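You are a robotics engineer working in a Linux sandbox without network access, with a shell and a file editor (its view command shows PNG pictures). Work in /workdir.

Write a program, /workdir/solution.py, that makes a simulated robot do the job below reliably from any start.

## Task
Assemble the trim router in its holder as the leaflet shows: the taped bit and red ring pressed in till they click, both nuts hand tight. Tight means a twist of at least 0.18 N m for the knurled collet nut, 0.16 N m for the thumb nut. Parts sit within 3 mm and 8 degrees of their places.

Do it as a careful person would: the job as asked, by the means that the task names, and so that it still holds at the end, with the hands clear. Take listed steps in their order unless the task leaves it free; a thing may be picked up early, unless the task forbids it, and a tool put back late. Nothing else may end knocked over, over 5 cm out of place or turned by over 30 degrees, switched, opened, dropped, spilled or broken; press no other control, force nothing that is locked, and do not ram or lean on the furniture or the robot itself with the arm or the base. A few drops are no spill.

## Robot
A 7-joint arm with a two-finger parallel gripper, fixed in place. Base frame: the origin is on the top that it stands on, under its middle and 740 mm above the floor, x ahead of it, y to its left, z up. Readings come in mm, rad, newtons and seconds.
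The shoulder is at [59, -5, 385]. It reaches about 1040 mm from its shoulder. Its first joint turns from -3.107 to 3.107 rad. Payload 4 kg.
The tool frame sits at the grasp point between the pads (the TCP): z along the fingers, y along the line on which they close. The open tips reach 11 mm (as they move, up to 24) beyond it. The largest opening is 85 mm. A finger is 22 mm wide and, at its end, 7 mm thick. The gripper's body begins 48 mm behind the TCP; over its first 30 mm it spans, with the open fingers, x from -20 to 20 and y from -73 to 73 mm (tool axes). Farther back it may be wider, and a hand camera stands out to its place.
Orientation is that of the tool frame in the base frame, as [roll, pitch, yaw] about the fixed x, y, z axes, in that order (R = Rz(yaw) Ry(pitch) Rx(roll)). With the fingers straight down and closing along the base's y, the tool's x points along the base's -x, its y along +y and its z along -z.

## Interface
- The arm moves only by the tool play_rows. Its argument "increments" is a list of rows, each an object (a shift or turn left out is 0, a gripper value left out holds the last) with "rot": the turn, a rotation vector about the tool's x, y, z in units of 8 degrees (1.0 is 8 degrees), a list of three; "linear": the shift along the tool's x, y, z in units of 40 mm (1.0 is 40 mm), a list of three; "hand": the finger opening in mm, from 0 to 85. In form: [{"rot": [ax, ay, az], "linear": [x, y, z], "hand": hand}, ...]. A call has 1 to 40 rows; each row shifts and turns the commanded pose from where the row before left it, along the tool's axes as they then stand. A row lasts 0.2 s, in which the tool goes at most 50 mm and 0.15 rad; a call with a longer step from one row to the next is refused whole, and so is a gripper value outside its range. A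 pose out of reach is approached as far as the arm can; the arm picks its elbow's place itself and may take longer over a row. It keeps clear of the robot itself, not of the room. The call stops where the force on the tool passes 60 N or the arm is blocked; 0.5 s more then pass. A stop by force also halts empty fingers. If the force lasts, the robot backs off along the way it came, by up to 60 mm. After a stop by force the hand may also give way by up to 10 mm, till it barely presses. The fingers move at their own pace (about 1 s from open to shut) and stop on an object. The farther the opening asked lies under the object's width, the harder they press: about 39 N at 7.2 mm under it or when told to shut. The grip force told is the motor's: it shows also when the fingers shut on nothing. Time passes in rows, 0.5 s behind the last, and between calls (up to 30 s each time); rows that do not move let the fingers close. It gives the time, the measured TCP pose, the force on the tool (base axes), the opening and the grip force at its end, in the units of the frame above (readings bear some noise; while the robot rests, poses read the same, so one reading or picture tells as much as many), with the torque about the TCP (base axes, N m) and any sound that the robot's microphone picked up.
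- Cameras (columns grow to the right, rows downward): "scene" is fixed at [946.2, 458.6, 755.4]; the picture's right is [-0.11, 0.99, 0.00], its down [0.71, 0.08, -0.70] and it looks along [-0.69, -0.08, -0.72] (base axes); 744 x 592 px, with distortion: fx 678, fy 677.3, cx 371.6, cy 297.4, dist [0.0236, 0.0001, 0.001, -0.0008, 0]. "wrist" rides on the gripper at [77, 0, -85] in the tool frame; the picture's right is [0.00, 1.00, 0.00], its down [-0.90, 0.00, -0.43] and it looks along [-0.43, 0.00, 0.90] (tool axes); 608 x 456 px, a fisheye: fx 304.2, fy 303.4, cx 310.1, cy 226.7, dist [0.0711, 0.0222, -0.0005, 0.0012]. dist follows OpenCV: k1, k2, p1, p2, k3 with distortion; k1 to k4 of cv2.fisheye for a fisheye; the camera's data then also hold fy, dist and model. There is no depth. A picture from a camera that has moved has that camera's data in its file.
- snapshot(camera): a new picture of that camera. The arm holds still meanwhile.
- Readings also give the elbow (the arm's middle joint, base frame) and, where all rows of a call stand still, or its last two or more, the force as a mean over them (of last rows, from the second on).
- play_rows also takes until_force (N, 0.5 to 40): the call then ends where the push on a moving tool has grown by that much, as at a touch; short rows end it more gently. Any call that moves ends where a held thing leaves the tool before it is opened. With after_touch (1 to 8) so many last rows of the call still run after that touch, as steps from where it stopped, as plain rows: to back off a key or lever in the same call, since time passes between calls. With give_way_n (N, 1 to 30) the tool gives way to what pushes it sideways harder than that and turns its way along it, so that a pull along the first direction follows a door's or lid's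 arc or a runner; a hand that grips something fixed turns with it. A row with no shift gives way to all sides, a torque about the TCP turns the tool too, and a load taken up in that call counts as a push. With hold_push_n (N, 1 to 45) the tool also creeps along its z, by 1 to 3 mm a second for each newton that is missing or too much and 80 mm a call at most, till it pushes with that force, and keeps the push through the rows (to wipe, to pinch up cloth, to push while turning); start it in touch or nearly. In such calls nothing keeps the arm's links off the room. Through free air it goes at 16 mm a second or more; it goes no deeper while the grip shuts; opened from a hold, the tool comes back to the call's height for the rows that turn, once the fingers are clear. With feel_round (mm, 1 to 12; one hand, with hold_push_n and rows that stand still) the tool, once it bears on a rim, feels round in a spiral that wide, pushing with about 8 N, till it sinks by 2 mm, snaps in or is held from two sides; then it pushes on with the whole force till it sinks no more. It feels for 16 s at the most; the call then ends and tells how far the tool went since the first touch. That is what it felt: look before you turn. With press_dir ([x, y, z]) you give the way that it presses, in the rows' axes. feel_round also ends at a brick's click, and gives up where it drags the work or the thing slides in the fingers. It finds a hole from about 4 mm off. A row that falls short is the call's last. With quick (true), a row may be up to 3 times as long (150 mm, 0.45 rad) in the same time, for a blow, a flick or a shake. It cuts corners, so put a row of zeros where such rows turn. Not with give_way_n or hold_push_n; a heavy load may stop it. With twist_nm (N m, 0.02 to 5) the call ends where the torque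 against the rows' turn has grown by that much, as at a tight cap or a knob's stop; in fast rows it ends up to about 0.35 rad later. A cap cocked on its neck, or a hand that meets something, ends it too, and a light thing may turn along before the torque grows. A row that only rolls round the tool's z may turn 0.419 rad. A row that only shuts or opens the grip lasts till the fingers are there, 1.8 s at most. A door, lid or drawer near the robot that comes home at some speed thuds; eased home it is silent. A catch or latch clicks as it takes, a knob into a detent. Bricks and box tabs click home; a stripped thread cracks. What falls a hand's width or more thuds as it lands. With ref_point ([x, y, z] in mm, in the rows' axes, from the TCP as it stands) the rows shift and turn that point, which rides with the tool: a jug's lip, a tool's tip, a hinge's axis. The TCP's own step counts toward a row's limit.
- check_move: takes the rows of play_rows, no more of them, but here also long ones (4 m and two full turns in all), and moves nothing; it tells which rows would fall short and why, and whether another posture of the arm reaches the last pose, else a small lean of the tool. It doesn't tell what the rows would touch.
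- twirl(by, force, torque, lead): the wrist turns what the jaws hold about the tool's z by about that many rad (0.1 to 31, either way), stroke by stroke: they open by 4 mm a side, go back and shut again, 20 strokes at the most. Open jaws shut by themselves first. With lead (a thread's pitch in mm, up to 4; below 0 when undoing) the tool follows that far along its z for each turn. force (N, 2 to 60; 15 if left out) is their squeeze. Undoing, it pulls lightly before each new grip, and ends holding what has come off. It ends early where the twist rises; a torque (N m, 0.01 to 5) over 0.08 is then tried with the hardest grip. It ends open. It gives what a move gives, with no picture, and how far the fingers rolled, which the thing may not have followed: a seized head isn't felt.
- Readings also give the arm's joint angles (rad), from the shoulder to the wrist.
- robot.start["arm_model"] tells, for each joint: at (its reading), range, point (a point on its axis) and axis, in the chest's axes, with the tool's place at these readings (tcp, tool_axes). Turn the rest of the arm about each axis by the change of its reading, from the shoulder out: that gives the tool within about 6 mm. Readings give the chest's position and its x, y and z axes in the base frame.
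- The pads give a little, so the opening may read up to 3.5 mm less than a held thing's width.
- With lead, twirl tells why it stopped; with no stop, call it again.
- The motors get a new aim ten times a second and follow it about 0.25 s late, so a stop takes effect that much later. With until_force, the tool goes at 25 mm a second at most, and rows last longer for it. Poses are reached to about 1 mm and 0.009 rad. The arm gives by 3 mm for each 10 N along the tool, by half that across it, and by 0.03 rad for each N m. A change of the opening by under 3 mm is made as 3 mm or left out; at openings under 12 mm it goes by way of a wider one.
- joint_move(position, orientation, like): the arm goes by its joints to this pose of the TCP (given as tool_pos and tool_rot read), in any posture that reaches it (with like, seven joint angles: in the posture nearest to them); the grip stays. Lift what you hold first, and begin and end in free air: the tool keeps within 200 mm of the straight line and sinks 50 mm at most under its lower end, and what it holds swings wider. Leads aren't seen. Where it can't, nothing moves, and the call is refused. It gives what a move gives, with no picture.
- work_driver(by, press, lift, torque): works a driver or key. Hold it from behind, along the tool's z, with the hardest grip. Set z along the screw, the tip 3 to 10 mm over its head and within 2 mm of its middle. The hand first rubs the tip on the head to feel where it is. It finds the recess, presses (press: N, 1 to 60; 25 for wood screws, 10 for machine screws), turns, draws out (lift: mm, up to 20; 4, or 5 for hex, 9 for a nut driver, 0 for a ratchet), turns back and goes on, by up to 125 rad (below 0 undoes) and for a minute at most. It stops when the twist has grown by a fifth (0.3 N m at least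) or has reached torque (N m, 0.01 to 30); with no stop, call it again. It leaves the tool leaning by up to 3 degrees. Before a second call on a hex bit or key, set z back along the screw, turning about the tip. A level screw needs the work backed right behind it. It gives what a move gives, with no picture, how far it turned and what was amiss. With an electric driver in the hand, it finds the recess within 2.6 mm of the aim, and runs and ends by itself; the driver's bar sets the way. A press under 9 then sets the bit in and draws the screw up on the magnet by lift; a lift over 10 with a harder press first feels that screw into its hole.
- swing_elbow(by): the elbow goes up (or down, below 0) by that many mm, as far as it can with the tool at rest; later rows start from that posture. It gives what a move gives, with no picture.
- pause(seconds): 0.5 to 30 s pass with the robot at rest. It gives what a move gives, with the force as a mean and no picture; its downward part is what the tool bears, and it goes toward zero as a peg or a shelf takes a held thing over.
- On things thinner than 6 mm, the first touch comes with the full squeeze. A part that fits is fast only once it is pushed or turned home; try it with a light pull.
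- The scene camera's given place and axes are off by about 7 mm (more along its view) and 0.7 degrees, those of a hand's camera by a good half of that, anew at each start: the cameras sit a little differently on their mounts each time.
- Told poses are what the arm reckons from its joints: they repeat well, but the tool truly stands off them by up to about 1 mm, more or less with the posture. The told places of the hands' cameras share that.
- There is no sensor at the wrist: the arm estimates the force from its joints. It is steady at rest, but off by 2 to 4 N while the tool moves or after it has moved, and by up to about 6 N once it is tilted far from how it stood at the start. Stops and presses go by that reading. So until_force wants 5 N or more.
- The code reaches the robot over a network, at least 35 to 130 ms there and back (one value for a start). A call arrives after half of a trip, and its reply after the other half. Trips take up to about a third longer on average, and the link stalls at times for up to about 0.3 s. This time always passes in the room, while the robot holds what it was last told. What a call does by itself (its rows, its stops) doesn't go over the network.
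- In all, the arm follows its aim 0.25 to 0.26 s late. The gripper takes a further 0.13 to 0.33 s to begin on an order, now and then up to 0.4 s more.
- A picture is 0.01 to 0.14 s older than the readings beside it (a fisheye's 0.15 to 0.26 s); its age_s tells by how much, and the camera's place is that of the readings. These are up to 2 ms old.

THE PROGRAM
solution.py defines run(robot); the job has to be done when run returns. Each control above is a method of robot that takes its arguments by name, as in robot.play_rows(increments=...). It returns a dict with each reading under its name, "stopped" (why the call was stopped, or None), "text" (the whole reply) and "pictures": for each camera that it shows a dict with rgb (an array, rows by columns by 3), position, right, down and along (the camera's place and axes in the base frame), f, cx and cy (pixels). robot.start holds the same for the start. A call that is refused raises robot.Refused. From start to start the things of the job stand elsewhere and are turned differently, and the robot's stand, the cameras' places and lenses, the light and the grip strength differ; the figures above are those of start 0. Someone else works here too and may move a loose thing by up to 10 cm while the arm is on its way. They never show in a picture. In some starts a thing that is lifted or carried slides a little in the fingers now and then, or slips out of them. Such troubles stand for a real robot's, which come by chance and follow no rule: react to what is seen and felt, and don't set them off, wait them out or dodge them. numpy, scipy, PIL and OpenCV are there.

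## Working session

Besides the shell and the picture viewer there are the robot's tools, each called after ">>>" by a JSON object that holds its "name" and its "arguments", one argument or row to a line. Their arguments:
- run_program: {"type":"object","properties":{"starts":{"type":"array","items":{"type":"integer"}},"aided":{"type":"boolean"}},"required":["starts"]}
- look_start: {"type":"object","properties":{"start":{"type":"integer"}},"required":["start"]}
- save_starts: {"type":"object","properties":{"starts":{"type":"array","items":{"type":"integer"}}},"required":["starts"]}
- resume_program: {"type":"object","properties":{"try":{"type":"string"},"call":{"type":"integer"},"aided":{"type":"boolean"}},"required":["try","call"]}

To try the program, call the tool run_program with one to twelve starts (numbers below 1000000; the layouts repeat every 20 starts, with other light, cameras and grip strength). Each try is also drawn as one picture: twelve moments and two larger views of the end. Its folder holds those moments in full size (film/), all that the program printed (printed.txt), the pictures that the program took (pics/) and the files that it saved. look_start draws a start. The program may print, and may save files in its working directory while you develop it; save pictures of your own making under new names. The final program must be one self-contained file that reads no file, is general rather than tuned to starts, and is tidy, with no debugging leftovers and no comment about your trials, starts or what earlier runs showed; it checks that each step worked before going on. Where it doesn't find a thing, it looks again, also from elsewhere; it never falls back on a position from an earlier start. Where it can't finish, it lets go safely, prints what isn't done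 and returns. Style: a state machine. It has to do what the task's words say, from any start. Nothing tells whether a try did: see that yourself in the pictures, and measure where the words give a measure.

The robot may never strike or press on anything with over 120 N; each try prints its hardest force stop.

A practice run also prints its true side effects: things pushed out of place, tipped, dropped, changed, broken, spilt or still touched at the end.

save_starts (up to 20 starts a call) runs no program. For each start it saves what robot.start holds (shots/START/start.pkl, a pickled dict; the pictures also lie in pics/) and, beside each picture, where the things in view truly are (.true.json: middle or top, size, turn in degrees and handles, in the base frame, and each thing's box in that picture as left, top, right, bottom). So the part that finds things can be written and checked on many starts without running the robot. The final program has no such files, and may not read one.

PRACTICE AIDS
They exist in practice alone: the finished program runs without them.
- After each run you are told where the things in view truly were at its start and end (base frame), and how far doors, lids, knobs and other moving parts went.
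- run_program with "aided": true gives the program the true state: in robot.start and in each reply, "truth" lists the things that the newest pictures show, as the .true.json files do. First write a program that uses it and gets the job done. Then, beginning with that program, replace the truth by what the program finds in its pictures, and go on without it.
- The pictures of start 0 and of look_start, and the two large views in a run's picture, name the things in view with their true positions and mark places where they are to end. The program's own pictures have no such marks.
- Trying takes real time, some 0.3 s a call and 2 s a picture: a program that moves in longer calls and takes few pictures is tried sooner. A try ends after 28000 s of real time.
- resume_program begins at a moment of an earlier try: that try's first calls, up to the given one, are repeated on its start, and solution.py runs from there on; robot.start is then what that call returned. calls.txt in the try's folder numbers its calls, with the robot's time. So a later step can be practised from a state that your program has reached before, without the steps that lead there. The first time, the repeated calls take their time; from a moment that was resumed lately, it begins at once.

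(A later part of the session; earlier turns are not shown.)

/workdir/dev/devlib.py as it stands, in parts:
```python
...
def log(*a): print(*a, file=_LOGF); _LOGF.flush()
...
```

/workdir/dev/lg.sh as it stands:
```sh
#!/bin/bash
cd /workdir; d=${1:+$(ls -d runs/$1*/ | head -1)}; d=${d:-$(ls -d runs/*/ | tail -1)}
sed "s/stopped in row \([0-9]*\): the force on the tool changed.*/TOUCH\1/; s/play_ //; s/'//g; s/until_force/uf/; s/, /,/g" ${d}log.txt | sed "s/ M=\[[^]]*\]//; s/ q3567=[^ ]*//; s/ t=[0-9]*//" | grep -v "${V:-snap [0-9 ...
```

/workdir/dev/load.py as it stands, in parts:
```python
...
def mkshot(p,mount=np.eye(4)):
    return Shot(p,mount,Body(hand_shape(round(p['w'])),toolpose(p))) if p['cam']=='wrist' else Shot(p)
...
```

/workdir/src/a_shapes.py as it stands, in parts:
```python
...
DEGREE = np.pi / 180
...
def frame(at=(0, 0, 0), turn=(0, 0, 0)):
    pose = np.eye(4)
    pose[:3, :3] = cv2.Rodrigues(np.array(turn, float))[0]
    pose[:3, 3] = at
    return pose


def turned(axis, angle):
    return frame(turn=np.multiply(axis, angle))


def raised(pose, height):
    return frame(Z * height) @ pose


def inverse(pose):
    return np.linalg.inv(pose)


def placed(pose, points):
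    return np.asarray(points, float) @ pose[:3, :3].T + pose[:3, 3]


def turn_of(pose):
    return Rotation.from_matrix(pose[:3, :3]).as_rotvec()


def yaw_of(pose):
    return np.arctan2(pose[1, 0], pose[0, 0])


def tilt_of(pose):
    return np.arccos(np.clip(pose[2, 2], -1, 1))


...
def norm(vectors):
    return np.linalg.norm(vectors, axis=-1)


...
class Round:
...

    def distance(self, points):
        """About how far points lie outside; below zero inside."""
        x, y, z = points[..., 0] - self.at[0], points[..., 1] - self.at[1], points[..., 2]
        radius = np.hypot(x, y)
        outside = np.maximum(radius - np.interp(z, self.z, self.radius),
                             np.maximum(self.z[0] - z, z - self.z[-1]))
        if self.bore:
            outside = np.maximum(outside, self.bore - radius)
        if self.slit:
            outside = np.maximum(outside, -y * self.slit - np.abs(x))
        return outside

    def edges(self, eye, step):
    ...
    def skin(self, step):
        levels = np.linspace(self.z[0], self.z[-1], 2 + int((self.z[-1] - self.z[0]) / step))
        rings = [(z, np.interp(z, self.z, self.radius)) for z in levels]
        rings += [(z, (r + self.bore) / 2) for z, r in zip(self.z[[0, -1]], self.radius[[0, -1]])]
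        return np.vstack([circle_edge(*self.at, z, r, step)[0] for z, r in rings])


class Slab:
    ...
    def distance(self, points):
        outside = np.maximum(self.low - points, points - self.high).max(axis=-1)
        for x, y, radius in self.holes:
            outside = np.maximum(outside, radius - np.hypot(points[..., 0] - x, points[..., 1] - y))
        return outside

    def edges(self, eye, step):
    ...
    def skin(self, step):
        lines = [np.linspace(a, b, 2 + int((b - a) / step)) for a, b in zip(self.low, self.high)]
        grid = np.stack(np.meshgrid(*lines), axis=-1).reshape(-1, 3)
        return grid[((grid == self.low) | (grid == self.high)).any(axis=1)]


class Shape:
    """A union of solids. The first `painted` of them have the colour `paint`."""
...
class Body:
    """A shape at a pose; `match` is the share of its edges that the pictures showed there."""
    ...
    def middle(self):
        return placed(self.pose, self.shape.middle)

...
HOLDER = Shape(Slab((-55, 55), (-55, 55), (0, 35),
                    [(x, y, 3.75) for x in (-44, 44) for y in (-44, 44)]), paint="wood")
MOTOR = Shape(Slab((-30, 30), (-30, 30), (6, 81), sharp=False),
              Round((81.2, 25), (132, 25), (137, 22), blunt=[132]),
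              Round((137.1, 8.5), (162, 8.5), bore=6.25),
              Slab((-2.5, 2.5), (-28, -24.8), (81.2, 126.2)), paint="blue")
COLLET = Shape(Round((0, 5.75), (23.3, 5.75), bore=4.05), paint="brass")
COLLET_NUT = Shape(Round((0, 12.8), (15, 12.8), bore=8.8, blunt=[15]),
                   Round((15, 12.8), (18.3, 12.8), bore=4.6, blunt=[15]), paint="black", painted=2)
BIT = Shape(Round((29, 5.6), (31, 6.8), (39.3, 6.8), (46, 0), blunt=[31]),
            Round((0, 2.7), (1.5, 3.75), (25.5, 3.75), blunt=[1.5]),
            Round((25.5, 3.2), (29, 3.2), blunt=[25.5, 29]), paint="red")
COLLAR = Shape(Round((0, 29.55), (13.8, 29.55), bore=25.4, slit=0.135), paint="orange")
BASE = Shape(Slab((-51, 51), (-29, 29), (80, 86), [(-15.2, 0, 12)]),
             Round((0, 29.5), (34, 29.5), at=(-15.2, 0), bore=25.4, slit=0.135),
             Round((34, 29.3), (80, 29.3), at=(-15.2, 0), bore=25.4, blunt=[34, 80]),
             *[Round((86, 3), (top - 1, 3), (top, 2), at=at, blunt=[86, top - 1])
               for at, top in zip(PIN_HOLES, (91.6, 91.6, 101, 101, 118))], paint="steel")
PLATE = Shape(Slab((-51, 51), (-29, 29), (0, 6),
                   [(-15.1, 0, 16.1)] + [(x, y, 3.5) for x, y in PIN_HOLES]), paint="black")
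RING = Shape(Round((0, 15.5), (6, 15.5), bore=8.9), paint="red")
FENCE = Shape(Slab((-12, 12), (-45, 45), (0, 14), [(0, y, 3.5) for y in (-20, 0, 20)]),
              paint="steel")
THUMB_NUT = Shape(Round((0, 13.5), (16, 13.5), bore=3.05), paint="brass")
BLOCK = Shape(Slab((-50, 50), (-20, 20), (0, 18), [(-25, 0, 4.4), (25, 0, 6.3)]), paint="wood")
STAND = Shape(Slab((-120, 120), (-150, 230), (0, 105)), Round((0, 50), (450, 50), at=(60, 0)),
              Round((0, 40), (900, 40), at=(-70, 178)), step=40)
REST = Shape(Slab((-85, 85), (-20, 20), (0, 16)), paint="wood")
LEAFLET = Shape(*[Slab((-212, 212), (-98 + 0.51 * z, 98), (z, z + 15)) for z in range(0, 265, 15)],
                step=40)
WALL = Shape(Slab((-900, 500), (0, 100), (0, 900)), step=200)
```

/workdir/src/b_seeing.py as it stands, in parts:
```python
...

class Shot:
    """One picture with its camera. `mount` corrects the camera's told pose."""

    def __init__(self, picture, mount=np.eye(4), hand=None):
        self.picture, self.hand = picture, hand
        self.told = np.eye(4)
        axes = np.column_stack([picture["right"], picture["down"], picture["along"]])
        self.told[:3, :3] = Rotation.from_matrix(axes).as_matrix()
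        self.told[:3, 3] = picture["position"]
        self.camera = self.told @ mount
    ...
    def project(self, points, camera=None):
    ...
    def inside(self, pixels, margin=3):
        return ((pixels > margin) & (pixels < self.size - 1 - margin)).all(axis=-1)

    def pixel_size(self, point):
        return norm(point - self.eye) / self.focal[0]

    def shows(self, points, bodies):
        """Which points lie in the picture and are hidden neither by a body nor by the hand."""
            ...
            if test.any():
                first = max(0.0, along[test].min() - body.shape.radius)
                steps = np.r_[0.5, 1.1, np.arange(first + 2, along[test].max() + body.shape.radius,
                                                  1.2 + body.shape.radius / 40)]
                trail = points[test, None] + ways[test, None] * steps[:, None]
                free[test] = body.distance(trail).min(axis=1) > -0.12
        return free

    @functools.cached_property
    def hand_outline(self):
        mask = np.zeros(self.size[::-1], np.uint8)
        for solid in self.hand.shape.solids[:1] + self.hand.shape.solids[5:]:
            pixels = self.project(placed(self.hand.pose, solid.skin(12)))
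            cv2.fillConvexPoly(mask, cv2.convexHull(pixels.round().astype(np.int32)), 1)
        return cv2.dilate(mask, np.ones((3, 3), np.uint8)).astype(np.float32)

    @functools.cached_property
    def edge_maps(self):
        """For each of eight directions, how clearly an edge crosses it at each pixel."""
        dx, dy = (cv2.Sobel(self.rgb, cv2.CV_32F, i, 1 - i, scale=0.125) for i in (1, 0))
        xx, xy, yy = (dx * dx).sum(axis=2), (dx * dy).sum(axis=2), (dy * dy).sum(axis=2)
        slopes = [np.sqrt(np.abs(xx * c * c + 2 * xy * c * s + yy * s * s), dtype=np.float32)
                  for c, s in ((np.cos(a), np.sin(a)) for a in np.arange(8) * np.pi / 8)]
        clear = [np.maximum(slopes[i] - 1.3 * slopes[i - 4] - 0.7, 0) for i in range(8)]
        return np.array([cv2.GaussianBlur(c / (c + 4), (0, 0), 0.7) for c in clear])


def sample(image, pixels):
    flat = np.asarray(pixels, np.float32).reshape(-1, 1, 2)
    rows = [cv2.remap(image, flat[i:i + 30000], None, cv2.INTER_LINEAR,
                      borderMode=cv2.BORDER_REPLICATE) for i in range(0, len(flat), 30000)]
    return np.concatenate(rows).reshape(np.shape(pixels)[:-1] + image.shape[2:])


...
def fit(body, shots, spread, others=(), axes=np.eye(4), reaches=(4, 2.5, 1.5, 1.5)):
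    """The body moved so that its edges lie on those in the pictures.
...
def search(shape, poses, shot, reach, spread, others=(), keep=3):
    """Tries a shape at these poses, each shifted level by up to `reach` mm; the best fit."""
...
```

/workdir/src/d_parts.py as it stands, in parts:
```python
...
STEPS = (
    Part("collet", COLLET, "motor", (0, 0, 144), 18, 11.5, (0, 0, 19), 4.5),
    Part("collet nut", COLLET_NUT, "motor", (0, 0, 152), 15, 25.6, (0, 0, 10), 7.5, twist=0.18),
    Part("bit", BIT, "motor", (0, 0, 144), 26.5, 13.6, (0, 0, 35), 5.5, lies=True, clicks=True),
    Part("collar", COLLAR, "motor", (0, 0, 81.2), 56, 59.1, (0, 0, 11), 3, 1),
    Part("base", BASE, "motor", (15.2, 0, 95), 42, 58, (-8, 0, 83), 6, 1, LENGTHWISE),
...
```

```bash
cd /workdir/dev && ./lg.sh | grep -v 'view[12]\|at grasp' | grep -v '{n: [0-9]*} .*w=85'
```

```text
  #224 {n: 1,hand: 85.0} p=[130.6,-355.2,263.0] F=[-1.5,0.3,0.3] w=85.1/0.0  
ring both [ -26.24 -675.36   16.46] yaw -91.00 tilt 0.00 0.8865982676652556
  #229 {n: 1,hand: 45.0} p=[-26.5,-675.4,66.5] F=[-0.4,0.8,-0.2] w=45.2/0.0  
  #230 {n: 2} p=[-26.8,-676.2,50.0] F=[-1.2,0.2,0.2] w=45.2/0.0  
  #231 {uf: 6.0,n: 3} p=[-26.7,-675.6,44.4] F=[-1.3,0.9,0.0] w=45.2/0.0  
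  #232 {uf: 6.0,n: 2} p=[-26.6,-675.6,41.6] F=[-0.7,0.6,0.6] w=45.2/0.0  
  #233 {n: 1,hand: 22.0} p=[-26.6,-675.6,41.8] F=[-0.7,0.7,0.6] w=30.0/43.9  
  #234 {n: 3} p=[-26.1,-675.6,76.5] F=[-1.8,0.5,0.7] w=30.0/43.6  
ring inhand shift [-0.24  0.29  0.02] [-0.01  0.05  0.  ] 0.81 pred [ -26.04 -675.27   54.16] T[[-26.0,-675.0,54.0] yaw -91.0 tilt 0 z [51.0,57.0]]
  #236 {n: 19} p=[82.7,-371.0,258.7] F=[0.0,0.3,0.4] w=30.0/43.6  
  #237 {n: 2} p=[85.3,-371.5,218.6] F=[-0.4,-0.4,-0.2] w=30.0/44.1  
ring inhand shift [-0.18  0.33 -0.13] [ 0.11  0.2  -0.  ] 0.85 pred [  85.   -371.01  196.27] T[[85.0,-370.0,196.0] yaw -75.0 tilt 1 z [193.0,200.0]]
mate shift [-0.42  0.1   0.  ] 0.016122072058120655 0.8306257751494843
CHECKPOINT over 238
  #239 {n: 2} p=[84.9,-372.6,216.7] F=[-0.7,0.2,1.5] w=30.0/43.5  
[ 0.29 -0.83 10.47] rot [0.24 0.09 0.06]
  #240 {n: 2} p=[84.3,-371.3,213.8] F=[-0.6,0.0,0.6] w=30.0/44.2  
[-0.31  0.47  7.57] rot [0.24 0.09 0.06]
  #241 {uf: 6.0,n: 6} p=[84.8,-372.2,211.2] F=[-0.4,-0.7,1.1] w=30.0/44.1 TOUCH5
after feel [ 0.19 -0.43  4.97] rot [0.24 0.09 0.12]
CHECKPOINT in 241
T[[85.0,-371.0,189.0] yaw -75.0 tilt 1 z [186.0,192.0]]
  #243 {n: 1,hand: 45.0} p=[84.7,-372.2,211.1] F=[-0.4,-0.9,-0.1] w=44.9/0.0  
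  #244 {n: 2} p=[84.8,-372.0,226.1] F=[-1.1,1.1,-0.5] w=44.9/0.1  
  #245 {n: 1,hand: 18.0} p=[84.8,-372.0,226.1] F=[-1.1,1.2,-0.5] w=18.2/0.1  
T[[85.0,-370.0,185.0] yaw -75.0 tilt 0 z [182.0,188.0]]
  #247 {uf: 6.0,n: 14} p=[84.1,-371.9,212.9] F=[0.3,-0.5,1.9] w=18.2/0.1 TOUCH9
  #248 {n: 2} p=[84.2,-372.4,212.7] F=[-0.1,0.1,5.7] w=18.2/0.6  
  #249 {n: 2} p=[84.7,-372.6,212.6] F=[-0.6,0.8,9.6] w=18.2/0.2  
  #250 {n: 2} p=[84.4,-372.6,212.5] F=[0.2,1.6,14.1] w=18.2/0.3  
  #251 {n: 2} p=[85.0,-372.2,211.6] F=[1.0,2.7,16.3] w=18.2/0.7  {heard: snap}
  #252 {n: 3} p=[84.3,-371.5,251.4] F=[-0.4,0.8,0.9] w=18.2/0.1  
  #253 {n: 1,hand: 85.0} p=[84.2,-371.6,251.4] F=[-0.5,0.7,0.9] w=85.1/0.1  
inspect motor shift [-0.09 -0.21  0.  ] [  82.77 -371.65    0.  ] yaw -88.87 tilt 0.00 0.46 T[[85.0,-370.0,84.0] yaw -90.0 tilt 0 z [6.0,162.0]]
inspect ring shift [0.18 0.48 0.39] [  84.45 -370.78  181.28] yaw -75.12 tilt 0.49 0.89 T[[85.0,-371.0,184.0] yaw -74.0 tilt 0 z [181.0,187.0]]
CHECKPOINT ring 257
  #258 {n: 1,hand: 85.0} p=[130.6,-355.8,263.1] F=[-0.6,0.5,0.7] w=85.1/0.1  
fence both [  88.05 -660.97   -0.22] yaw -141.31 tilt 0.00 0.883386396753849
  #263 {n: 1,hand: 38.0} p=[88.3,-660.6,58.6] F=[-0.7,0.8,0.5] w=38.0/0.1  
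  #264 {n: 2} p=[88.5,-661.8,41.6] F=[0.5,1.6,0.5] w=38.0/0.0  
  #265 {uf: 6.0,n: 5} p=[88.2,-660.5,28.7] F=[0.1,-0.3,0.2] w=38.0/0.1  
  #266 {uf: 6.0,n: 2} p=[88.0,-660.8,25.4] F=[-0.7,0.1,0.3] w=38.0/0.0  
  #267 {n: 1,hand: 15.0} p=[88.0,-660.8,25.4] F=[-0.4,0.3,0.8] w=24.1/36.8  
  #268 {n: 3} p=[87.6,-661.2,60.6] F=[-0.7,-0.4,0.6] w=24.1/37.5  
fence inhand shift [-0.36  0.09  0.17] [ 0.18 -0.06 -0.06] 0.86 pred [  87.71 -661.32   41.98] T[[88.0,-661.0,42.0] yaw -141.0 tilt 0 z [35.0,49.0]]
  #270 {n: 17} p=[84.2,-423.3,257.9] F=[-0.9,0.8,0.1] w=24.1/36.9  
  #271 {n: 2} p=[83.2,-423.5,245.1] F=[0.4,0.6,0.4] w=24.1/37.8  
fence inhand shift [-0.09  0.01 -0.03] [ 0.02  0.24 -0.06] 0.93 pred [  83.49 -423.61  226.48] T[[84.0,-423.0,227.0] yaw -90.0 tilt 1 z [219.0,234.0]]
mate shift [-0.44  0.58  0.  ] -0.43804048672512613 0.5981308599219382
CHECKPOINT over 272
  #273 {n: 2} p=[84.2,-424.0,242.8] F=[-1.4,-0.5,0.6] w=24.1/37.5  
[ 0.29  0.05 30.21] rot [-0.07  0.05  0.09]
  #274 {n: 2} p=[84.1,-424.2,240.7] F=[-0.6,0.2,-0.1] w=24.1/37.5  
[ 0.19 -0.15 28.11] rot [-0.07  0.05  0.09]
  #275 {uf: 6.0,n: 17} p=[83.8,-424.1,212.0] F=[-1.6,1.6,4.9] w=24.1/37.4  
after feel [-0.19 -0.05 -0.6 ] rot [-0.25  0.05  0.09]
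CHECKPOINT in 275
  #276 {n: 1,hand: 38.0} p=[83.7,-424.1,212.0] F=[-1.4,0.9,1.1] w=38.3/0.2  
  #277 {n: 3} p=[84.1,-423.8,257.6] F=[0.3,-0.2,1.2] w=38.3/0.1  
  #278 {n: 1,hand: 85.0} p=[84.2,-423.9,257.3] F=[0.3,-0.1,1.2] w=85.1/0.0  
inspect motor shift [-0.41 -0.03  0.  ] [  82.36 -371.68    0.  ] yaw -88.76 tilt 0.00 0.5 T[[85.0,-370.0,84.0] yaw -90.0 tilt 0 z [6.0,162.0]]
inspect fence shift [ 0.13  0.46 -0.23] [  84.33 -423.55  186.75] yaw -90.14 tilt 0.17 0.91 T[[85.0,-423.0,194.0] yaw -90.0 tilt 0 z [187.0,201.0]]
CHECKPOINT fence 282
  #283 {n: 1,hand: 85.0} p=[130.5,-355.7,262.4] F=[-1.6,-0.4,0.4] w=85.1/0.1  
thumb nut both [ 107.93 -548.52    0.3 ] yaw 123.00 tilt 0.00 0.7491327111844537
  #288 {n: 1,hand: 41.0} p=[108.5,-548.6,60.3] F=[-0.3,0.7,1.2] w=40.9/0.1  
  #289 {n: 2} p=[107.7,-548.8,43.5] F=[-1.2,0.8,0.2] w=40.9/0.0  
  #290 {uf: 6.0,n: 5} p=[108.2,-549.0,29.3] F=[-1.0,-0.2,1.2] w=40.9/0.1  
  #291 {uf: 6.0,n: 2} p=[108.1,-549.0,27.0] F=[-0.4,0.8,1.1] w=40.9/0.0  
  #292 {n: 1,hand: 18.0} p=[108.0,-548.9,27.0] F=[-0.4,0.7,0.7] w=26.7/36.3  
  #293 {n: 3} p=[108.0,-549.4,61.8] F=[0.0,-0.2,-0.9] w=26.7/36.0  
thumb nut inhand shift [-0.22  0.23 -0.01] [ 0.06  0.29 -0.  ] 0.64 pred [ 108.06 -549.02   43.1 ] T[[109.0,-548.0,43.0] yaw 123.0 tilt 0 z [35.0,51.0]]
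  #295 {n: 15} p=[83.0,-423.9,259.1] F=[-1.1,-0.1,0.4] w=26.7/36.5  
  #296 {n: 2} p=[83.7,-423.5,246.6] F=[-0.9,0.2,0.6] w=26.7/36.1  
thumb nut inhand shift [0.19 0.17 0.02] [ 0.04  0.24 -0.  ] 0.65 pred [  83.95 -423.18  227.9 ] T[[84.0,-423.0,228.0] yaw 120.0 tilt 1 z [220.0,236.0]]
mate shift [0.15 0.35 0.  ] -0.18960747618784973 0.7990527808413666
CHECKPOINT over 297
  #298 {n: 2} p=[83.6,-424.0,244.0] F=[-1.0,1.7,0.2] w=26.7/36.0  
[-0.19  0.31 16.32] rot [-0.05  0.23  0.14]
  #299 {n: 2} p=[83.6,-424.4,241.5] F=[-1.2,1.6,1.2] w=26.7/36.6  
[-0.19 -0.09 13.82] rot [-0.05  0.23  0.14]
  #300 {uf: 6.0,n: 9} p=[83.9,-425.4,233.4] F=[-0.7,0.2,-0.5] w=26.7/36.5 TOUCH8
after feel [-0.08 -0.95  5.72] rot [ 0.16 -0.22  0.08]
CHECKPOINT in 300
T[[84.0,-425.0,215.0] yaw 120.0 tilt 1 z [206.0,223.0]]
  #302 twirl {by: 12,force: 15,torque: 0.32,lead: 1.0} p=[84.1,-424.1,232.3] F=[0.0,0.0,1.5] w=40.9/0.0  {fingers rolled: 12.008,strokes: 5}
T[[85.0,-425.0,212.0] yaw 151.0 tilt 1 z [204.0,221.0]]
  #304 twirl {by: 12,force: 15,torque: 0.32,lead: 1.0} p=[84.8,-423.7,231.6] F=[1.2,0.4,0.3] w=40.9/0.0  {fingers rolled: 12.008,strokes: 5}
T[[85.0,-425.0,210.0] yaw -176.0 tilt 1 z [202.0,219.0]]
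  #306 twirl {by: 12,force: 15,torque: 0.32,lead: 1.0} p=[85.6,-424.6,232.8] F=[0.3,-0.4,0.0] w=40.9/0.2  {fingers rolled: 12.008,strokes: 6}
T[[86.0,-424.0,209.0] yaw -143.0 tilt 0 z [201.0,217.0]]
  #308 twirl {by: 12,force: 15,torque: 0.32,lead: 1.0} p=[83.8,-422.4,232.6] F=[-1.7,-0.4,1.3] w=40.3/0.0 the twist at the wrist rose to the torque asked for {fingers rolled: 1.571,strokes: 3}
T[[83.0,-424.0,209.0] yaw 100.0 tilt 0 z [201.0,217.0]]
  #310 {n: 1,hand: 41.0} p=[83.8,-422.4,232.7] F=[-1.7,-0.4,1.3] w=40.3/0.0  
  #311 {n: 2} p=[83.1,-422.6,262.7] F=[-0.4,-0.8,-0.3] w=40.3/0.0  
  #312 {n: 1,hand: 85.0} p=[83.1,-422.6,262.5] F=[-0.4,-0.9,-0.2] w=85.1/0.0  
  #313 swing {by: 200} p=[83.0,-422.7,262.6] F=[-1.8,-0.8,0.3] w=85.1/0.1  {out of reach,approached as far as the arm can: row 1}
inspect motor shift [0.25 1.38 0.  ] [  82.61 -370.3     0.  ] yaw -90.37 tilt 0.00 0.75 T[[85.0,-370.0,84.0] yaw -91.0 tilt 0 z [6.0,162.0]]
inspect thumb nut shift [-1.07  0.24 -0.26] [  83.04 -423.77  200.72] yaw 119.82 tilt 0.22 0.74 T[[83.0,-424.0,209.0] yaw 100.0 tilt 0 z [201.0,217.0]]
CHECKPOINT nut 317
```

View /workdir/runs/016_start8/film.png

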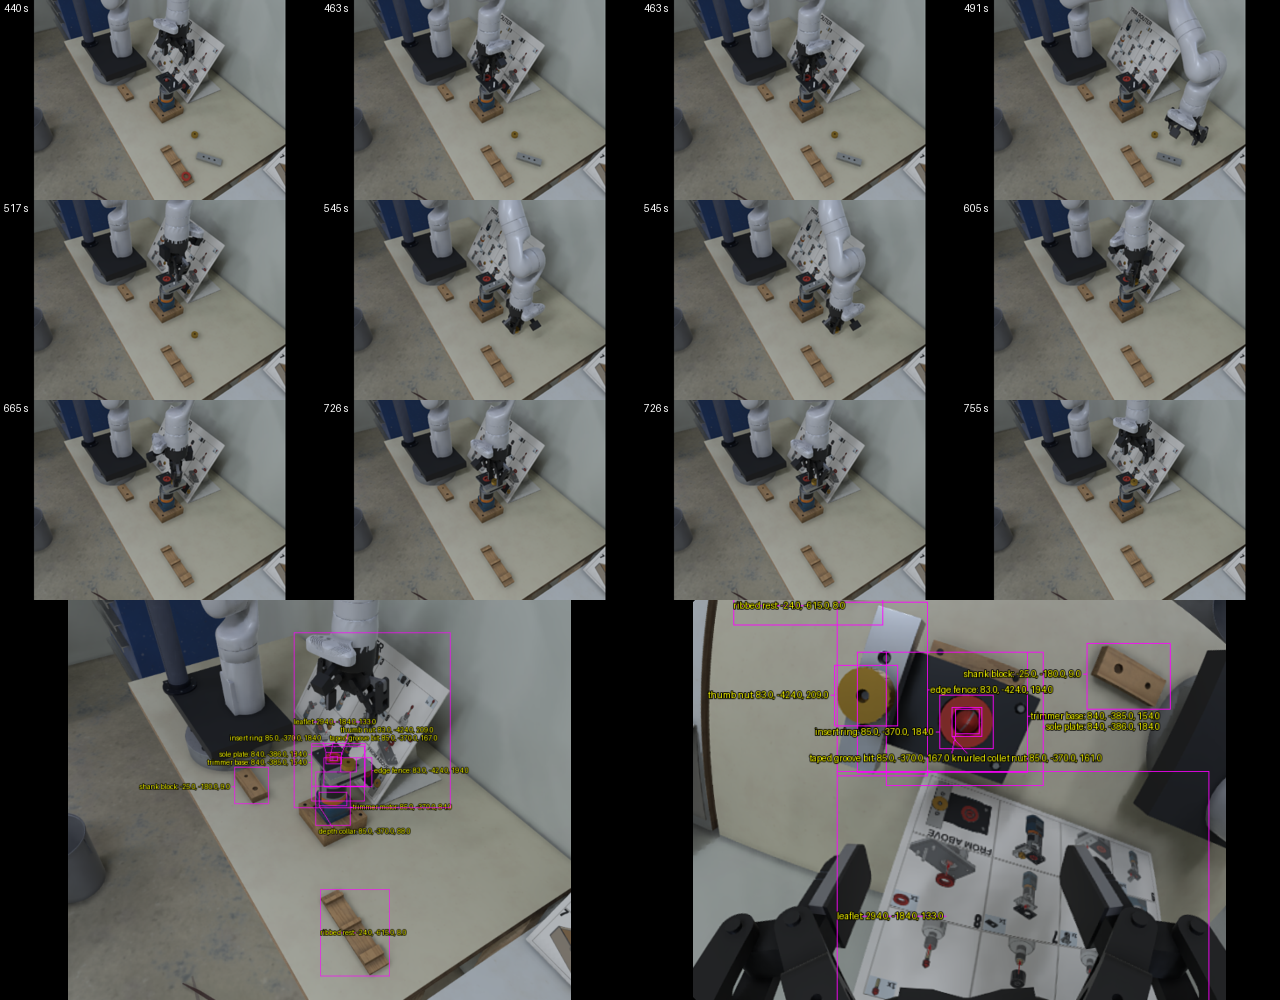

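```bash
cd /workdir/dev && cat > q7.py <<'E'
exec(open('load.py').read())
def lying(at, heading): return frame((at[0], at[1], 6.1), Z * heading) @ turned(Y, 84.3 * DEGREE) @ frame(-Z * 23)
D=pickle.load(open('D.pkl','rb'))
def tones(sh):
    c=np.log(sh.rgb+8); t=np.dstack([c[...,0]-c[...,1],c[...,1]-c[...,2],c.mean(2)])
    small=cv2.resize(t,None,fx=1/8,fy=1/8,interpolation=cv2.INTER_AREA)
    return t-np.median(small.reshape(-1,3),axis=0)
ST={}
for s,d in sorted(D.items()):
    T=d['T']; b={'stand':Body(STAND,np.eye(4)),'motor':Body(MOTOR,d['motor']),'holder':Body(HOLDER,d['holder'])}
    for n,sh in [('block', BLOCK), ('rest', REST), ('leaflet', LEAFLET)] + [(p.name, p.shape) for p in STEPS]:
        t=T[n]
        if t: b[n]=Body(sh,frame((*t['centre'][:2],16 if n in('sole plate','ring') else 0),Z*np.radians(t['yaw'])))
        else: print(s,n,'missing')
    shots=[mkshot(p,d['mount']) for p in d['S'][2:]]; at=b['bit'].pose[:3,3]
    c=[fit(search(BIT,[lying(at,a) for a in np.arange(24)*np.pi/12],sh,4,(3,3,0,0,0,.3)),shots,(2,2,0,0,0,.1)) for sh in shots if sh.shows(at[None]+5*Z,[b['motor']])[0]]
    b['bit']=max(c,key=lambda x:x.match)
    d['true']={n:x.pose for n,x in b.items()}
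    for sh in shots:
        tn=tones(sh)
        for n,x in b.items():
            if not x.shape.paint: continue
            pts=placed(x.pose,np.vstack([so.skin(3) for so in x.shape.solids[:x.shape.painted]]))[::3]
            if len(pts)>150: pts=pts[np.random.choice(len(pts),150)]
            v=sh.shows(pts,list(b.values()))
            if v.sum()>3: ST.setdefault(n,{}).setdefault(s,[]).append(sample(tn,sh.project(pts[v])))
        g=placed(d['holder'],np.c_[np.random.uniform(-300,350,300),np.random.uniform(-220,130,300),np.zeros(300)])
        v=sh.shows(g,list(b.values()))&(np.min([x.distance(g) for x in b.values()],axis=0)>5)
        ST.setdefault('table',{}).setdefault(s,[]).append(sample(tn,sh.project(g[v])))
pickle.dump(D,open('D.pkl','wb'))
for n,v in ST.items():
    a=np.vstack([np.vstack(x) for x in v.values()]); m=np.array([np.median(np.vstack(x),axis=0) for x in v.values()])
    print(f"{n:11}", *[np.percentile(a[:,k],[10,50,90]) for k in range(3)],' | medians', *[np.array([m[:,k].min(),m[:,k].max()]) for k in range(3)])
E
python q7.py
cat > q8.py <<'E'
exec(open('load.py').read())
D=pickle.load(open('D.pkl','rb'))
def landmarks(shots):
    sift = cv2.SIFT_create(contrastThreshold=0.02)
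    seen = []
    for shot in shots:
        grey = cv2.normalize(shot.picture["rgb"].mean(axis=2), None, 0, 255, cv2.NORM_MINMAX, cv2.CV_8U)
        keys, looks = sift.detectAndCompute(grey, (shot.hand_outline < 0.5).astype(np.uint8))
        if len(keys) > 2:
            seen.append((shot.eye, shot.rays([key.pt for key in keys]), looks))
    points = []
    for (eye, rays, looks), (other_eye, other_rays, other_looks) in itertools.combinations(seen, 2):
        for best, second in cv2.BFMatcher().knnMatch(looks, other_looks, k=2):
            a, b = rays[best.queryIdx], other_rays[best.trainIdx]
            if best.distance < 0.8 * second.distance and a @ b < np.cos(0.12):
                lengths = np.linalg.lstsq(np.c_[a, -b], other_eye - eye, rcond=None)[0]
                here, there = eye + a * lengths[0], other_eye + b * lengths[1]
                if lengths.min() > 60 and norm(here - there) < 2.5:
                    points.append((here + there) / 2)
    return np.reshape(points, (-1, 3))
for s,d in sorted(D.items()):
    shots=[mkshot(p,d['mount']) for p in d['S'][2:]]; t0=time.time()
    P=landmarks(shots); L=placed(inverse(d['true']['leaflet']),P)
    m=(abs(L[:,0])<215)&(abs(L[:,1]+98-0.51*L[:,2])<8)&(L[:,2]>15)
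    k=np.polyfit(L[m,2],L[m,1],1)
    lf=inverse(d['holder'])@d['true']['leaflet']
    print(s,len(P),m.sum(),((P[:,2]>40)&~m).sum(),k,np.percentile(L[m,0],[0,2,98,100]),L[m,2].max().round(),lf[:2,3],round(np.degrees(yaw_of(lf)),1),d['T']['leaflet']['size'],round(time.time()-t0,1))
E
python q8.py
```

```text
motor       [-0.32 -0.09  0.11] [-0.27 -0.13  0.08] [-1.25 -0.83 -0.46]  | medians [-0.11 -0.07] [-0.15 -0.11] [-0.87 -0.77]
holder      [0.08 0.16 0.2 ] [0.08 0.17 0.26] [-0.93 -0.44 -0.2 ]  | medians [0.15 0.18] [0.14 0.19] [-0.54 -0.37]
block       [0.08 0.17 0.2 ] [0.08 0.18 0.26] [-0.92 -0.22 -0.08]  | medians [0.15 0.19] [0.14 0.2 ] [-0.29 -0.14]
rest        [0.   0.11 0.2 ] [-0.02  0.07  0.17] [-1.2  -0.54  0.09]  | medians [0.08 0.13] [0.03 0.1 ] [-0.7  -0.38]
collet      [0.04 0.1  0.2 ] [0.08 0.24 0.59] [-0.8  -0.37  0.01]  | medians [0.07 0.12] [0.17 0.3 ] [-0.86 -0.03]
collet nut  [-0.04 -0.    0.03] [-0.1  -0.01  0.04] [-1.29 -0.78 -0.25]  | medians [-0.03  0.02] [-0.07  0.01] [-1.05 -0.43]
bit         [0.12 0.29 0.69] [-0.05  0.    0.04] [-0.67 -0.3  -0.05]  | medians [0.23 0.33] [-0.04  0.02] [-0.39 -0.12]
collar      [0.14 0.3  0.46] [0.08 0.26 0.56] [-0.72 -0.3  -0.05]  | medians [0.27 0.34] [0.19 0.37] [-0.38 -0.16]
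base        [-0.08 -0.06 -0.02] [-0.15 -0.11 -0.01] [-0.51 -0.14  0.1 ]  | medians [-0.07 -0.05] [-0.14 -0.05] [-0.31  0.06]
sole plate  [-0.07 -0.03  0.11] [-0.16 -0.1   0.05] [-1.12 -0.67 -0.32]  | medians [-0.04 -0.02] [-0.12 -0.08] [-0.91 -0.57]
ring        [0.26 0.53 0.82] [-0.03  0.06  0.18] [-1.1  -0.48 -0.03]  | medians [0.46 0.64] [0.02 0.11] [-0.64 -0.35]
fence       [-0.06 -0.03  0.  ] [-0.11 -0.06  0.02] [-0.47 -0.08  0.14]  | medians [-0.04 -0.02] [-0.08 -0.03] [-0.19  0.07]
thumb nut   [0.03 0.11 0.2 ] [0.07 0.31 0.74] [-0.65 -0.3   0.05]  | medians [0.09 0.15] [0.24 0.46] [-0.54 -0.08]
table       [-0.01  0.01  0.02] [-0.01  0.01  0.04] [-0.04  0.12  0.24]  | medians [-0.    0.02] [0.   0.03] [0.08 0.18]
0 1054 419 87 [  0.56 -99.24] [-142.77  -58.53  194.48  212.46] 166.0 [-294.51  195.96] 10.9 [420.0, 193.0, 265.0] 1.2
1 1134 497 63 [  0.57 -99.93] [-156.36  -65.65  194.63  201.52] 181.0 [-266.08  206.67] 1.1 [420.0, 193.0, 265.0] 1.3
2 1034 456 50 [   0.58 -101.68] [-96.79 -48.18 200.25 209.89] 194.0 [-296.49  237.81] -0.1 [420.0, 193.0, 265.0] 0.9
3 918 330 79 [   0.57 -100.32] [-96.6  -35.79 195.56 207.46] 169.0 [-330.74  241.55] 0.0 [420.0, 193.0, 265.0] 1.1
4 1263 647 116 [   0.57 -100.23] [-167.51 -123.04  192.8   211.06] 182.0 [-228.23  208.14] 11.0 [420.0, 193.0, 265.0] 1.1
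5 1349 708 104 [   0.58 -100.15] [-209.33 -155.78  194.59  213.6 ] 166.0 [-162.6   248.97] 0.1 [420.0, 193.0, 265.0] 1.1
6 904 321 97 [  0.58 -99.97] [-92.73 -46.6  194.44 210.02] 152.0 [-288.68  233.38] -4.0 [420.0, 193.0, 265.0] 0.8
7 1009 555 87 [  0.58 -99.88] [-156.17  -60.48  193.45  199.89] 136.0 [-281.06  235.64] 2.1 [420.0, 193.0, 265.0] 1.0
8 1505 828 95 [   0.57 -100.03] [-163.62 -140.9   194.87  202.03] 182.0 [-186.52  208.88] -2.9 [420.0, 193.0, 265.0] 1.2
9 1002 312 108 [  0.57 -99.07] [-178.54  -63.08  193.45  202.8 ] 165.0 [-279.01  243.4 ] 0.0 [420.0, 193.0, 265.0] 1.2
10 1472 827 137 [  0.58 -99.76] [-162.27  -92.92  198.16  212.52] 212.0 [-227.2  208. ] 1.1 [420.0, 193.0, 265.0] 1.1
11 1623 971 89 [  0.57 -99.93] [-166.71  -97.08  194.75  212.39] 161.0 [-220.12  233.1 ] 3.9 [420.0, 193.0, 265.0] 1.0
12 863 267 65 [  0.58 -99.19] [-52.23  34.97 197.59 209.62] 146.0 [-332.39  228.  ] -2.0 [420.0, 193.0, 265.0] 1.1
13 1000 366 123 [  0.57 -99.01] [-124.53  -61.8   192.36  212.54] 165.0 [-287.08  217.99] -1.1 [420.0, 193.0, 265.0] 1.1
14 569 104 88 [  0.57 -99.38] [-61.66  29.02 200.64 207.7 ] 149.0 [-342.72  183.5 ] -14.0 [420.0, 193.0, 265.0] 0.9
16 1585 954 117 [  0.57 -99.55] [-166.08  -91.55  195.04  212.31] 182.0 [-198.99  242.71] 0.1 [420.0, 193.0, 265.0] 1.1
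18 816 217 76 [  0.56 -98.62] [-91.85  34.39 198.09 205.78] 248.0 [-292.75  140.81] -11.1 [420.0, 193.0, 265.0] 1.1
```

```bash
cd /workdir && python - <<'E'
s=open('src/a_shapes.py').read()
s=s.replace('''    def distance(self, points):
        return np.min([solid.distance(points) for solid in self.solids], axis=0)
''','''    @functools.cached_property
    def coat(self):
        """The painted solids alone."""
        return Shape(*self.solids[:self.painted], step=4)

    def distance(self, points):
        return np.min([solid.distance(points) for solid in self.solids], axis=0)
''')
s=s.replace("(-98 + 0.51 * z, 98), (z, z + 15)) for z in range(0, 265, 15)],\n                step=40)","(LEAFLET_SLOPE * z - 2, 195), (z, z + 15))\n                  for z in range(0, 265, 15)], step=40)")
s=s.replace("LEAFLET = Shape(","LEAFLET_SLOPE = 0.572\nLEAFLET = Shape(")
open('src/a_shapes.py','w').write(s)
s=open('src/b_seeing.py').read()
s=s.replace('''class Shot:
''','''# Colours against the table's, as log(red / green), log(green / blue) and log brightness,
# each with its spread.
PAINTS = {
    "table": ((0, 0, -0.1), (0.028, 0.036, 0.3)),
    "blue": ((-0.27, -0.26, -0.9), (0.1, 0.1, 0.5)),
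    "wood": ((0.16, 0.17, -0.5), (0.04, 0.06, 0.45)),
    "brass": ((0.14, 0.5, -0.4), (0.06, 0.19, 0.5)),
    "orange": ((0.37, 0.38, -0.4), (0.09, 0.16, 0.45)),
    "red": ((0.55, 0.02, -0.5), (0.2, 0.1, 0.5)),
    "black": ((-0.04, -0.09, -1.05), (0.05, 0.08, 0.32)),
    "steel": ((-0.06, -0.115, -0.2), (0.035, 0.045, 0.33)),
}


class Shot:
''')
s=s.replace('''    @functools.cached_property
    def edge_maps(self):''','''    @functools.cached_property
    def paints(self):
        """For each paint, how likely it is at each pixel."""
        red, green, blue = np.moveaxis(np.log(cv2.GaussianBlur(self.rgb, (0, 0), 0.7) + 8), 2, 0)
        tones = np.dstack([red - green, green - blue, (red + green + blue) / 3])
        tones -= np.median(tones[::4, ::4], axis=(0, 1))
        for _ in range(2):
            plain = ((np.abs(tones) < (0.05, 0.07, 0.5)).all(axis=2)[..., None]).astype(np.float32)
            tones -= cv2.blur(tones * plain, (121, 121)) / (cv2.blur(plain, (121, 121)) + 0.02)[..., None]
        odds = np.array([(1 + (((tones - np.float32(mean)) / np.float32(spread)) ** 2).sum(axis=2) / 6) ** -5
                         for mean, spread in PAINTS.values()])
        return dict(zip(PAINTS, odds / (odds.sum(axis=0) + 0.003)))

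    @functools.cached_property
    def edge_maps(self):''')
s+='''

def paint_share(body, shots, others=()):
    """How much of what the pictures show of the body's coat has its colour."""
    skin = body.shape.coat.skin
    points = placed(body.pose, skin[::1 + len(skin) // 150])
    seen = []
    for shot in shots:
        pixels = shot.project(points[shot.shows(points, [body, *others])])
        if len(pixels):
            seen.append(sample(shot.paints[body.shape.paint], pixels))
    return np.concatenate(seen).mean() if seen else 0.0


def stencil(coat, cell):
    """A filter that answers to a body's footprint and against its surroundings."""
    steps = cell * np.arange(-(count := int((coat.shape.radius + 14) / cell)), count + 1)
    outside = coat.distance(np.dstack(np.meshgrid(steps, steps, 0.0)) + coat.middle)
    inner = (outside < 0.7).astype(np.uint8)
    hull = cv2.fillConvexPoly(inner.copy(), cv2.convexHull(cv2.findNonZero(inner)), 1)
    away = cv2.distanceTransform(1 - hull, cv2.DIST_L2, 3) * cell
    outer = (away > 4) & (away < 13)
    return (inner / inner.sum() - 0.8 * outer / outer.sum()).astype(np.float32)


def guesses(shape, attitude, shots, centre, reach, cell=2.5):
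    """Places where the colours speak for a shape in this attitude: (score, likely poses)."""
    coat = Body(shape.coat, attitude)
    attitude = frame(-coat.middle * (1, 1, 0)) @ attitude
    steps = np.arange(-reach, reach, cell)
    grid = np.dstack(np.meshgrid(centre[0] + steps, centre[1] + steps, coat.middle[2]))
    votes, views = 0.0, 0.3
    for shot in shots:
        pixels = shot.project(grid)
        weight = shot.inside(pixels) * (1 - sample(shot.hand_outline, pixels))
        votes, views = votes + weight * sample(shot.paints[shape.paint], pixels), views + weight
    evidence = (votes / views).astype(np.float32)
    same_all_round = tilt_of(attitude) % np.pi < 0.1 and isinstance(shape.solids[0], Round)
    count = 1 if same_all_round else int(1.5 * norm(placed(attitude, shape.skin)[:, :2]).max())
    poses = [turned(Z, 2 * np.pi * i / count) @ attitude for i in range(count)]
    scores = np.array([cv2.filter2D(evidence, -1, stencil(Body(shape.coat, pose), cell))
                       for pose in poses])
    best = scores.max(axis=0)
    for _ in range(5):
        row, column = np.unravel_index(best.argmax(), best.shape)
        here = scores[:, row, column]
        if best[row, column] > 0.06:
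            shift = frame(grid[row, column] * (1, 1, 0))
            yield here.max(), [shift @ poses[i] for i in np.flatnonzero(here > 0.7 * here.max())]
        best[norm(grid - grid[row, column]) < shape.coat.radius] = 0


def detect(shape, attitudes, shots, centre, reach, others):
    """Looks for a shape within `reach` mm of a place, by its colour and then by its edges."""
    found = []
    likely = [guess for pose in attitudes for guess in guesses(shape, pose, shots, centre, reach)]
    for score, poses in sorted(likely, key=lambda guess: -guess[0]):
        if any(merit > 1.2 * score for merit, _ in found):
            break
        coat = Body(shape.coat, poses[0])
        if any(np.mean(other.distance(coat.skin) < -2) > 0.25 for other in others):
            continue
        near = [other for other in others if norm(other.middle - coat.middle) < other.shape.radius + 200]
        views = [shot for shot in shots if shot.shows(coat.skin[::7], near).mean() > 0.6]
        views = sorted(views, key=lambda shot: shot.pixel_size(coat.middle))[:5]
        spread = (4, 4, 0, 0, 0, 0.1 * (len(poses) > 1))
        for shot in views[:2]:
            body = fit(search(shape, poses, shot, 6, spread, near), views, spread, near)
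            found.append((np.sqrt(body.match * score), body))
    merit, body = max(found, key=lambda entry: entry[0], default=(0, None))
    if body: body.merit = merit; body.all = sorted([(round(m,2), round(b.match,2), norm(b.middle-body.middle).round()) for m,b in found], reverse=True)
    return body if merit > 0.2 else None


def landmarks(shots):
    """Points in space that show the same detail in two pictures."""
    sift, seen, points = cv2.SIFT_create(contrastThreshold=0.02), [], []
    for shot in shots:
        grey = cv2.normalize(shot.rgb.mean(axis=2), None, 0, 255, cv2.NORM_MINMAX, cv2.CV_8U)
        keys, looks = sift.detectAndCompute(grey, (shot.hand_outline < 0.5).astype(np.uint8))
        if len(keys) > 2:
            seen.append((shot.eye, shot.rays([key.pt for key in keys]), looks))
    for (eye, rays, looks), (eye2, rays2, looks2) in itertools.combinations(seen, 2):
        for best, second in cv2.BFMatcher().knnMatch(looks, looks2, k=2):
            ray, ray2 = rays[best.queryIdx], rays2[best.trainIdx]
            if best.distance < 0.8 * second.distance and ray @ ray2 < np.cos(0.12):
                lengths = np.linalg.lstsq(np.c_[ray, -ray2], eye2 - eye, rcond=None)[0]
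                here, there = eye + ray * lengths[0], eye2 + ray2 * lengths[1]
                if lengths.min() > 60 and norm(here - there) < 2.5:
                    points.append((here + there) / 2)
    return np.reshape(points, (-1, 3))


def find_leaflet(shots, centre):
    """The leaflet, as the leaning plane that holds most of the details seen round the centre."""
    points = landmarks(shots)
    points = points[(points[:, 2] > 20) & (points[:, 2] < 270) & (norm((points - centre)[:, :2]) > 80)]
    most, leaflet = 25, None
    for yaw in np.arange(360) * DEGREE if len(points) else ():
        along, back, up = placed(turned(Z, -yaw), points - centre).T
        foot = back - LEAFLET_SLOPE * up
        on_plane = np.abs(foot[:, None] - foot[::5]) < 4
        on_plane = on_plane[:, on_plane.sum(axis=0).argmax()]
        if on_plane.sum() > most:
            # Of its two ends, the one nearer to the centre was seen well.
            end = min(np.percentile(along[on_plane], (2, 98)) + (190, -190),
                      key=lambda middle: -abs(middle))
            most = on_plane.sum()
            leaflet = frame(centre, Z * yaw) @ frame((end, foot[on_plane].mean(), 0))
    return None if leaflet is None else Body(LEAFLET, leaflet)
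'''
open('src/b_seeing.py','w').write(s)
E
cat > dev/q9.py <<'E'
exec(open('load.py').read())
D=pickle.load(open('D.pkl','rb'))
LY=frame(Z*6.1)@turned(Y,84.3*DEGREE)@frame(-Z*23)
I=np.eye(4)
ORDER=[('base',BASE,[I]),('collar',COLLAR,[I]),('sole plate',PLATE,[raised(I,16)]),('ring',RING,[raised(I,16)]),('block',BLOCK,[I]),('fence',FENCE,[I]),('thumb nut',THUMB_NUT,[I]),('collet nut',COLLET_NUT,[I]),('bit',BIT,[LY]),('collet',COLLET,[I])]
for s in map(int,sys.argv[1:]):
    d=D[s]; T=d['true']; shots=[mkshot(p,d['mount']) for p in d['S'][2:]]; t0=time.time()
    b={'stand':Body(STAND,I),'motor':Body(MOTOR,d['motor']),'holder':Body(HOLDER,d['holder'])}; c=d['holder'][:3,3]
    b['leaflet']=find_leaflet(shots,c); e=inverse(T['leaflet']@frame(-Y*99.7))@b['leaflet'].pose
    out=[f"leaf {e[0,3]:.0f},{e[1,3]:.0f},{np.degrees(yaw_of(e)):.0f}"]
    for n,sh,att in ORDER:
        x=detect(sh,att,shots,c,480,list(b.values()))
        if x is None: out.append(n[:8]+' NONE'); continue
        b[n]=x; t=Body(sh,T[n]); err=norm(x.middle-t.middle); a=np.degrees(norm(turn_of(inverse(t.pose)@x.pose)))
        if n in('block','fence'): a=min(a,180-a)
        if n not in('base','sole plate','block','fence','bit'): a=0
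        rival=max([m for m,_,dd in x.all if dd>15],default=0)
        out.append(f"{n[:8]} {x.merit:.2f}"+(f"/{rival:.2f}" if rival else '')+(f" ERR {err:.0f},{a:.0f}" if err>3 or a>5 else ''))
    print(s,*out,f"{time.time()-t0:.0f}s",sep='|',flush=True)
E
cd dev; export OMP_NUM_THREADS=1 OPENBLAS_NUM_THREADS=1; (python q9.py 0 1 2 3 4 5 6 7 8 > /tmp/a.txt 2>&1 &  python q9.py 9 10 11 12 13 14 16 18 > /tmp/b.txt 2>&1; wait); cat /tmp/a.txt /tmp/b.txt
```

```text
0|leaf 6,-0,-0|base 0.76|collar 0.78|sole pla 0.64|ring 0.84|block 0.77|fence 0.82|thumb nu 0.75|collet n 0.70|bit 0.69|collet 0.64|11s
1|leaf 11,0,-0|base 0.74|collar 0.75|sole pla 0.67|ring 0.84|block 0.79|fence 0.77|thumb nu 0.78|collet n 0.74|bit 0.63|collet 0.56|11s
2|leaf 9,-1,-0|base 0.75|collar 0.73|sole pla 0.63|ring 0.82|block 0.77|fence 0.80|thumb nu 0.78|collet n 0.73|bit 0.65 ERR 1,6|collet 0.53/0.41|10s
3|leaf 10,2,-1|base 0.72|collar 0.76|sole pla 0.74|ring 0.80|block 0.74|fence 0.82|thumb nu 0.82|collet n 0.74|bit 0.71|collet 0.66/0.46|10s
4|leaf 5,-0,0|base 0.71|collar 0.76|sole pla 0.63|ring 0.83|block 0.75|fence 0.81|thumb nu 0.78|collet n 0.76|bit 0.75|collet 0.71|11s
5|leaf 5,0,-0|base 0.76|collar 0.77|sole pla 0.72|ring 0.83|block 0.75|fence 0.85|thumb nu 0.77|collet n 0.78|bit 0.74|collet 0.70|11s
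6|leaf 5,0,-0|base 0.72|collar 0.79|sole pla 0.66|ring 0.80|block 0.78|fence 0.78|thumb nu 0.81|collet n 0.80|bit 0.78|collet 0.64|10s
7|leaf 6,1,0|base 0.72|collar 0.72|sole pla 0.73|ring 0.83|block 0.80|fence 0.82|thumb nu 0.71|collet n 0.78|bit 0.77|collet 0.72|11s
8|leaf 9,0,-0|base 0.76|collar 0.79|sole pla 0.74|ring 0.85|block 0.79|fence 0.82|thumb nu 0.79|collet n 0.76|bit 0.71 ERR 1,5|collet 0.68|11s
9|leaf 3,1,-0|base 0.76|collar 0.73|sole pla 0.68|ring 0.81|block 0.75|fence 0.79|thumb nu 0.78|collet n 0.80|bit 0.62|collet 0.52|11s
10|leaf 5,-1,1|base 0.69|collar 0.79|sole pla 0.69|ring 0.84|block 0.81|fence 0.75|thumb nu 0.83|collet n 0.79|bit 0.74/0.47|collet 0.57|11s
11|leaf 7,0,-0|base 0.76|collar 0.79|sole pla 0.72|ring 0.81|block 0.79|fence 0.75|thumb nu 0.80|collet n 0.77|bit 0.76|collet 0.66|10s
12|leaf 10,1,0|base 0.74|collar 0.76|sole pla 0.68|ring 0.86|block 0.76|fence 0.72|thumb nu 0.76|collet n 0.69|bit 0.70/0.60|collet 0.59|11s
13|leaf 9,-1,1|base 0.76|collar 0.81|sole pla 0.64|ring 0.85|block 0.79|fence 0.82|thumb nu 0.72|collet n 0.73|bit 0.72|collet 0.70|10s
14|leaf 286,-11,-5|base 0.54|collar 0.74|sole pla 0.55|ring 0.78|block 0.76|fence 0.70|thumb nu 0.26 ERR 285,0|collet n 0.72|bit 0.67/0.45 ERR 2,7|collet NONE|14s
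16|leaf 5,0,-0|base 0.74|collar 0.73|sole pla 0.62|ring 0.77|block 0.79|fence 0.80|thumb nu 0.81|collet n 0.76|bit 0.74|collet 0.67|10s
18|leaf 9,3,-1|base 0.75|collar 0.77|sole pla 0.70|ring 0.78|block 0.77|fence 0.75|thumb nu 0.74|collet n 0.79|bit 0.69|collet 0.59|10s
```

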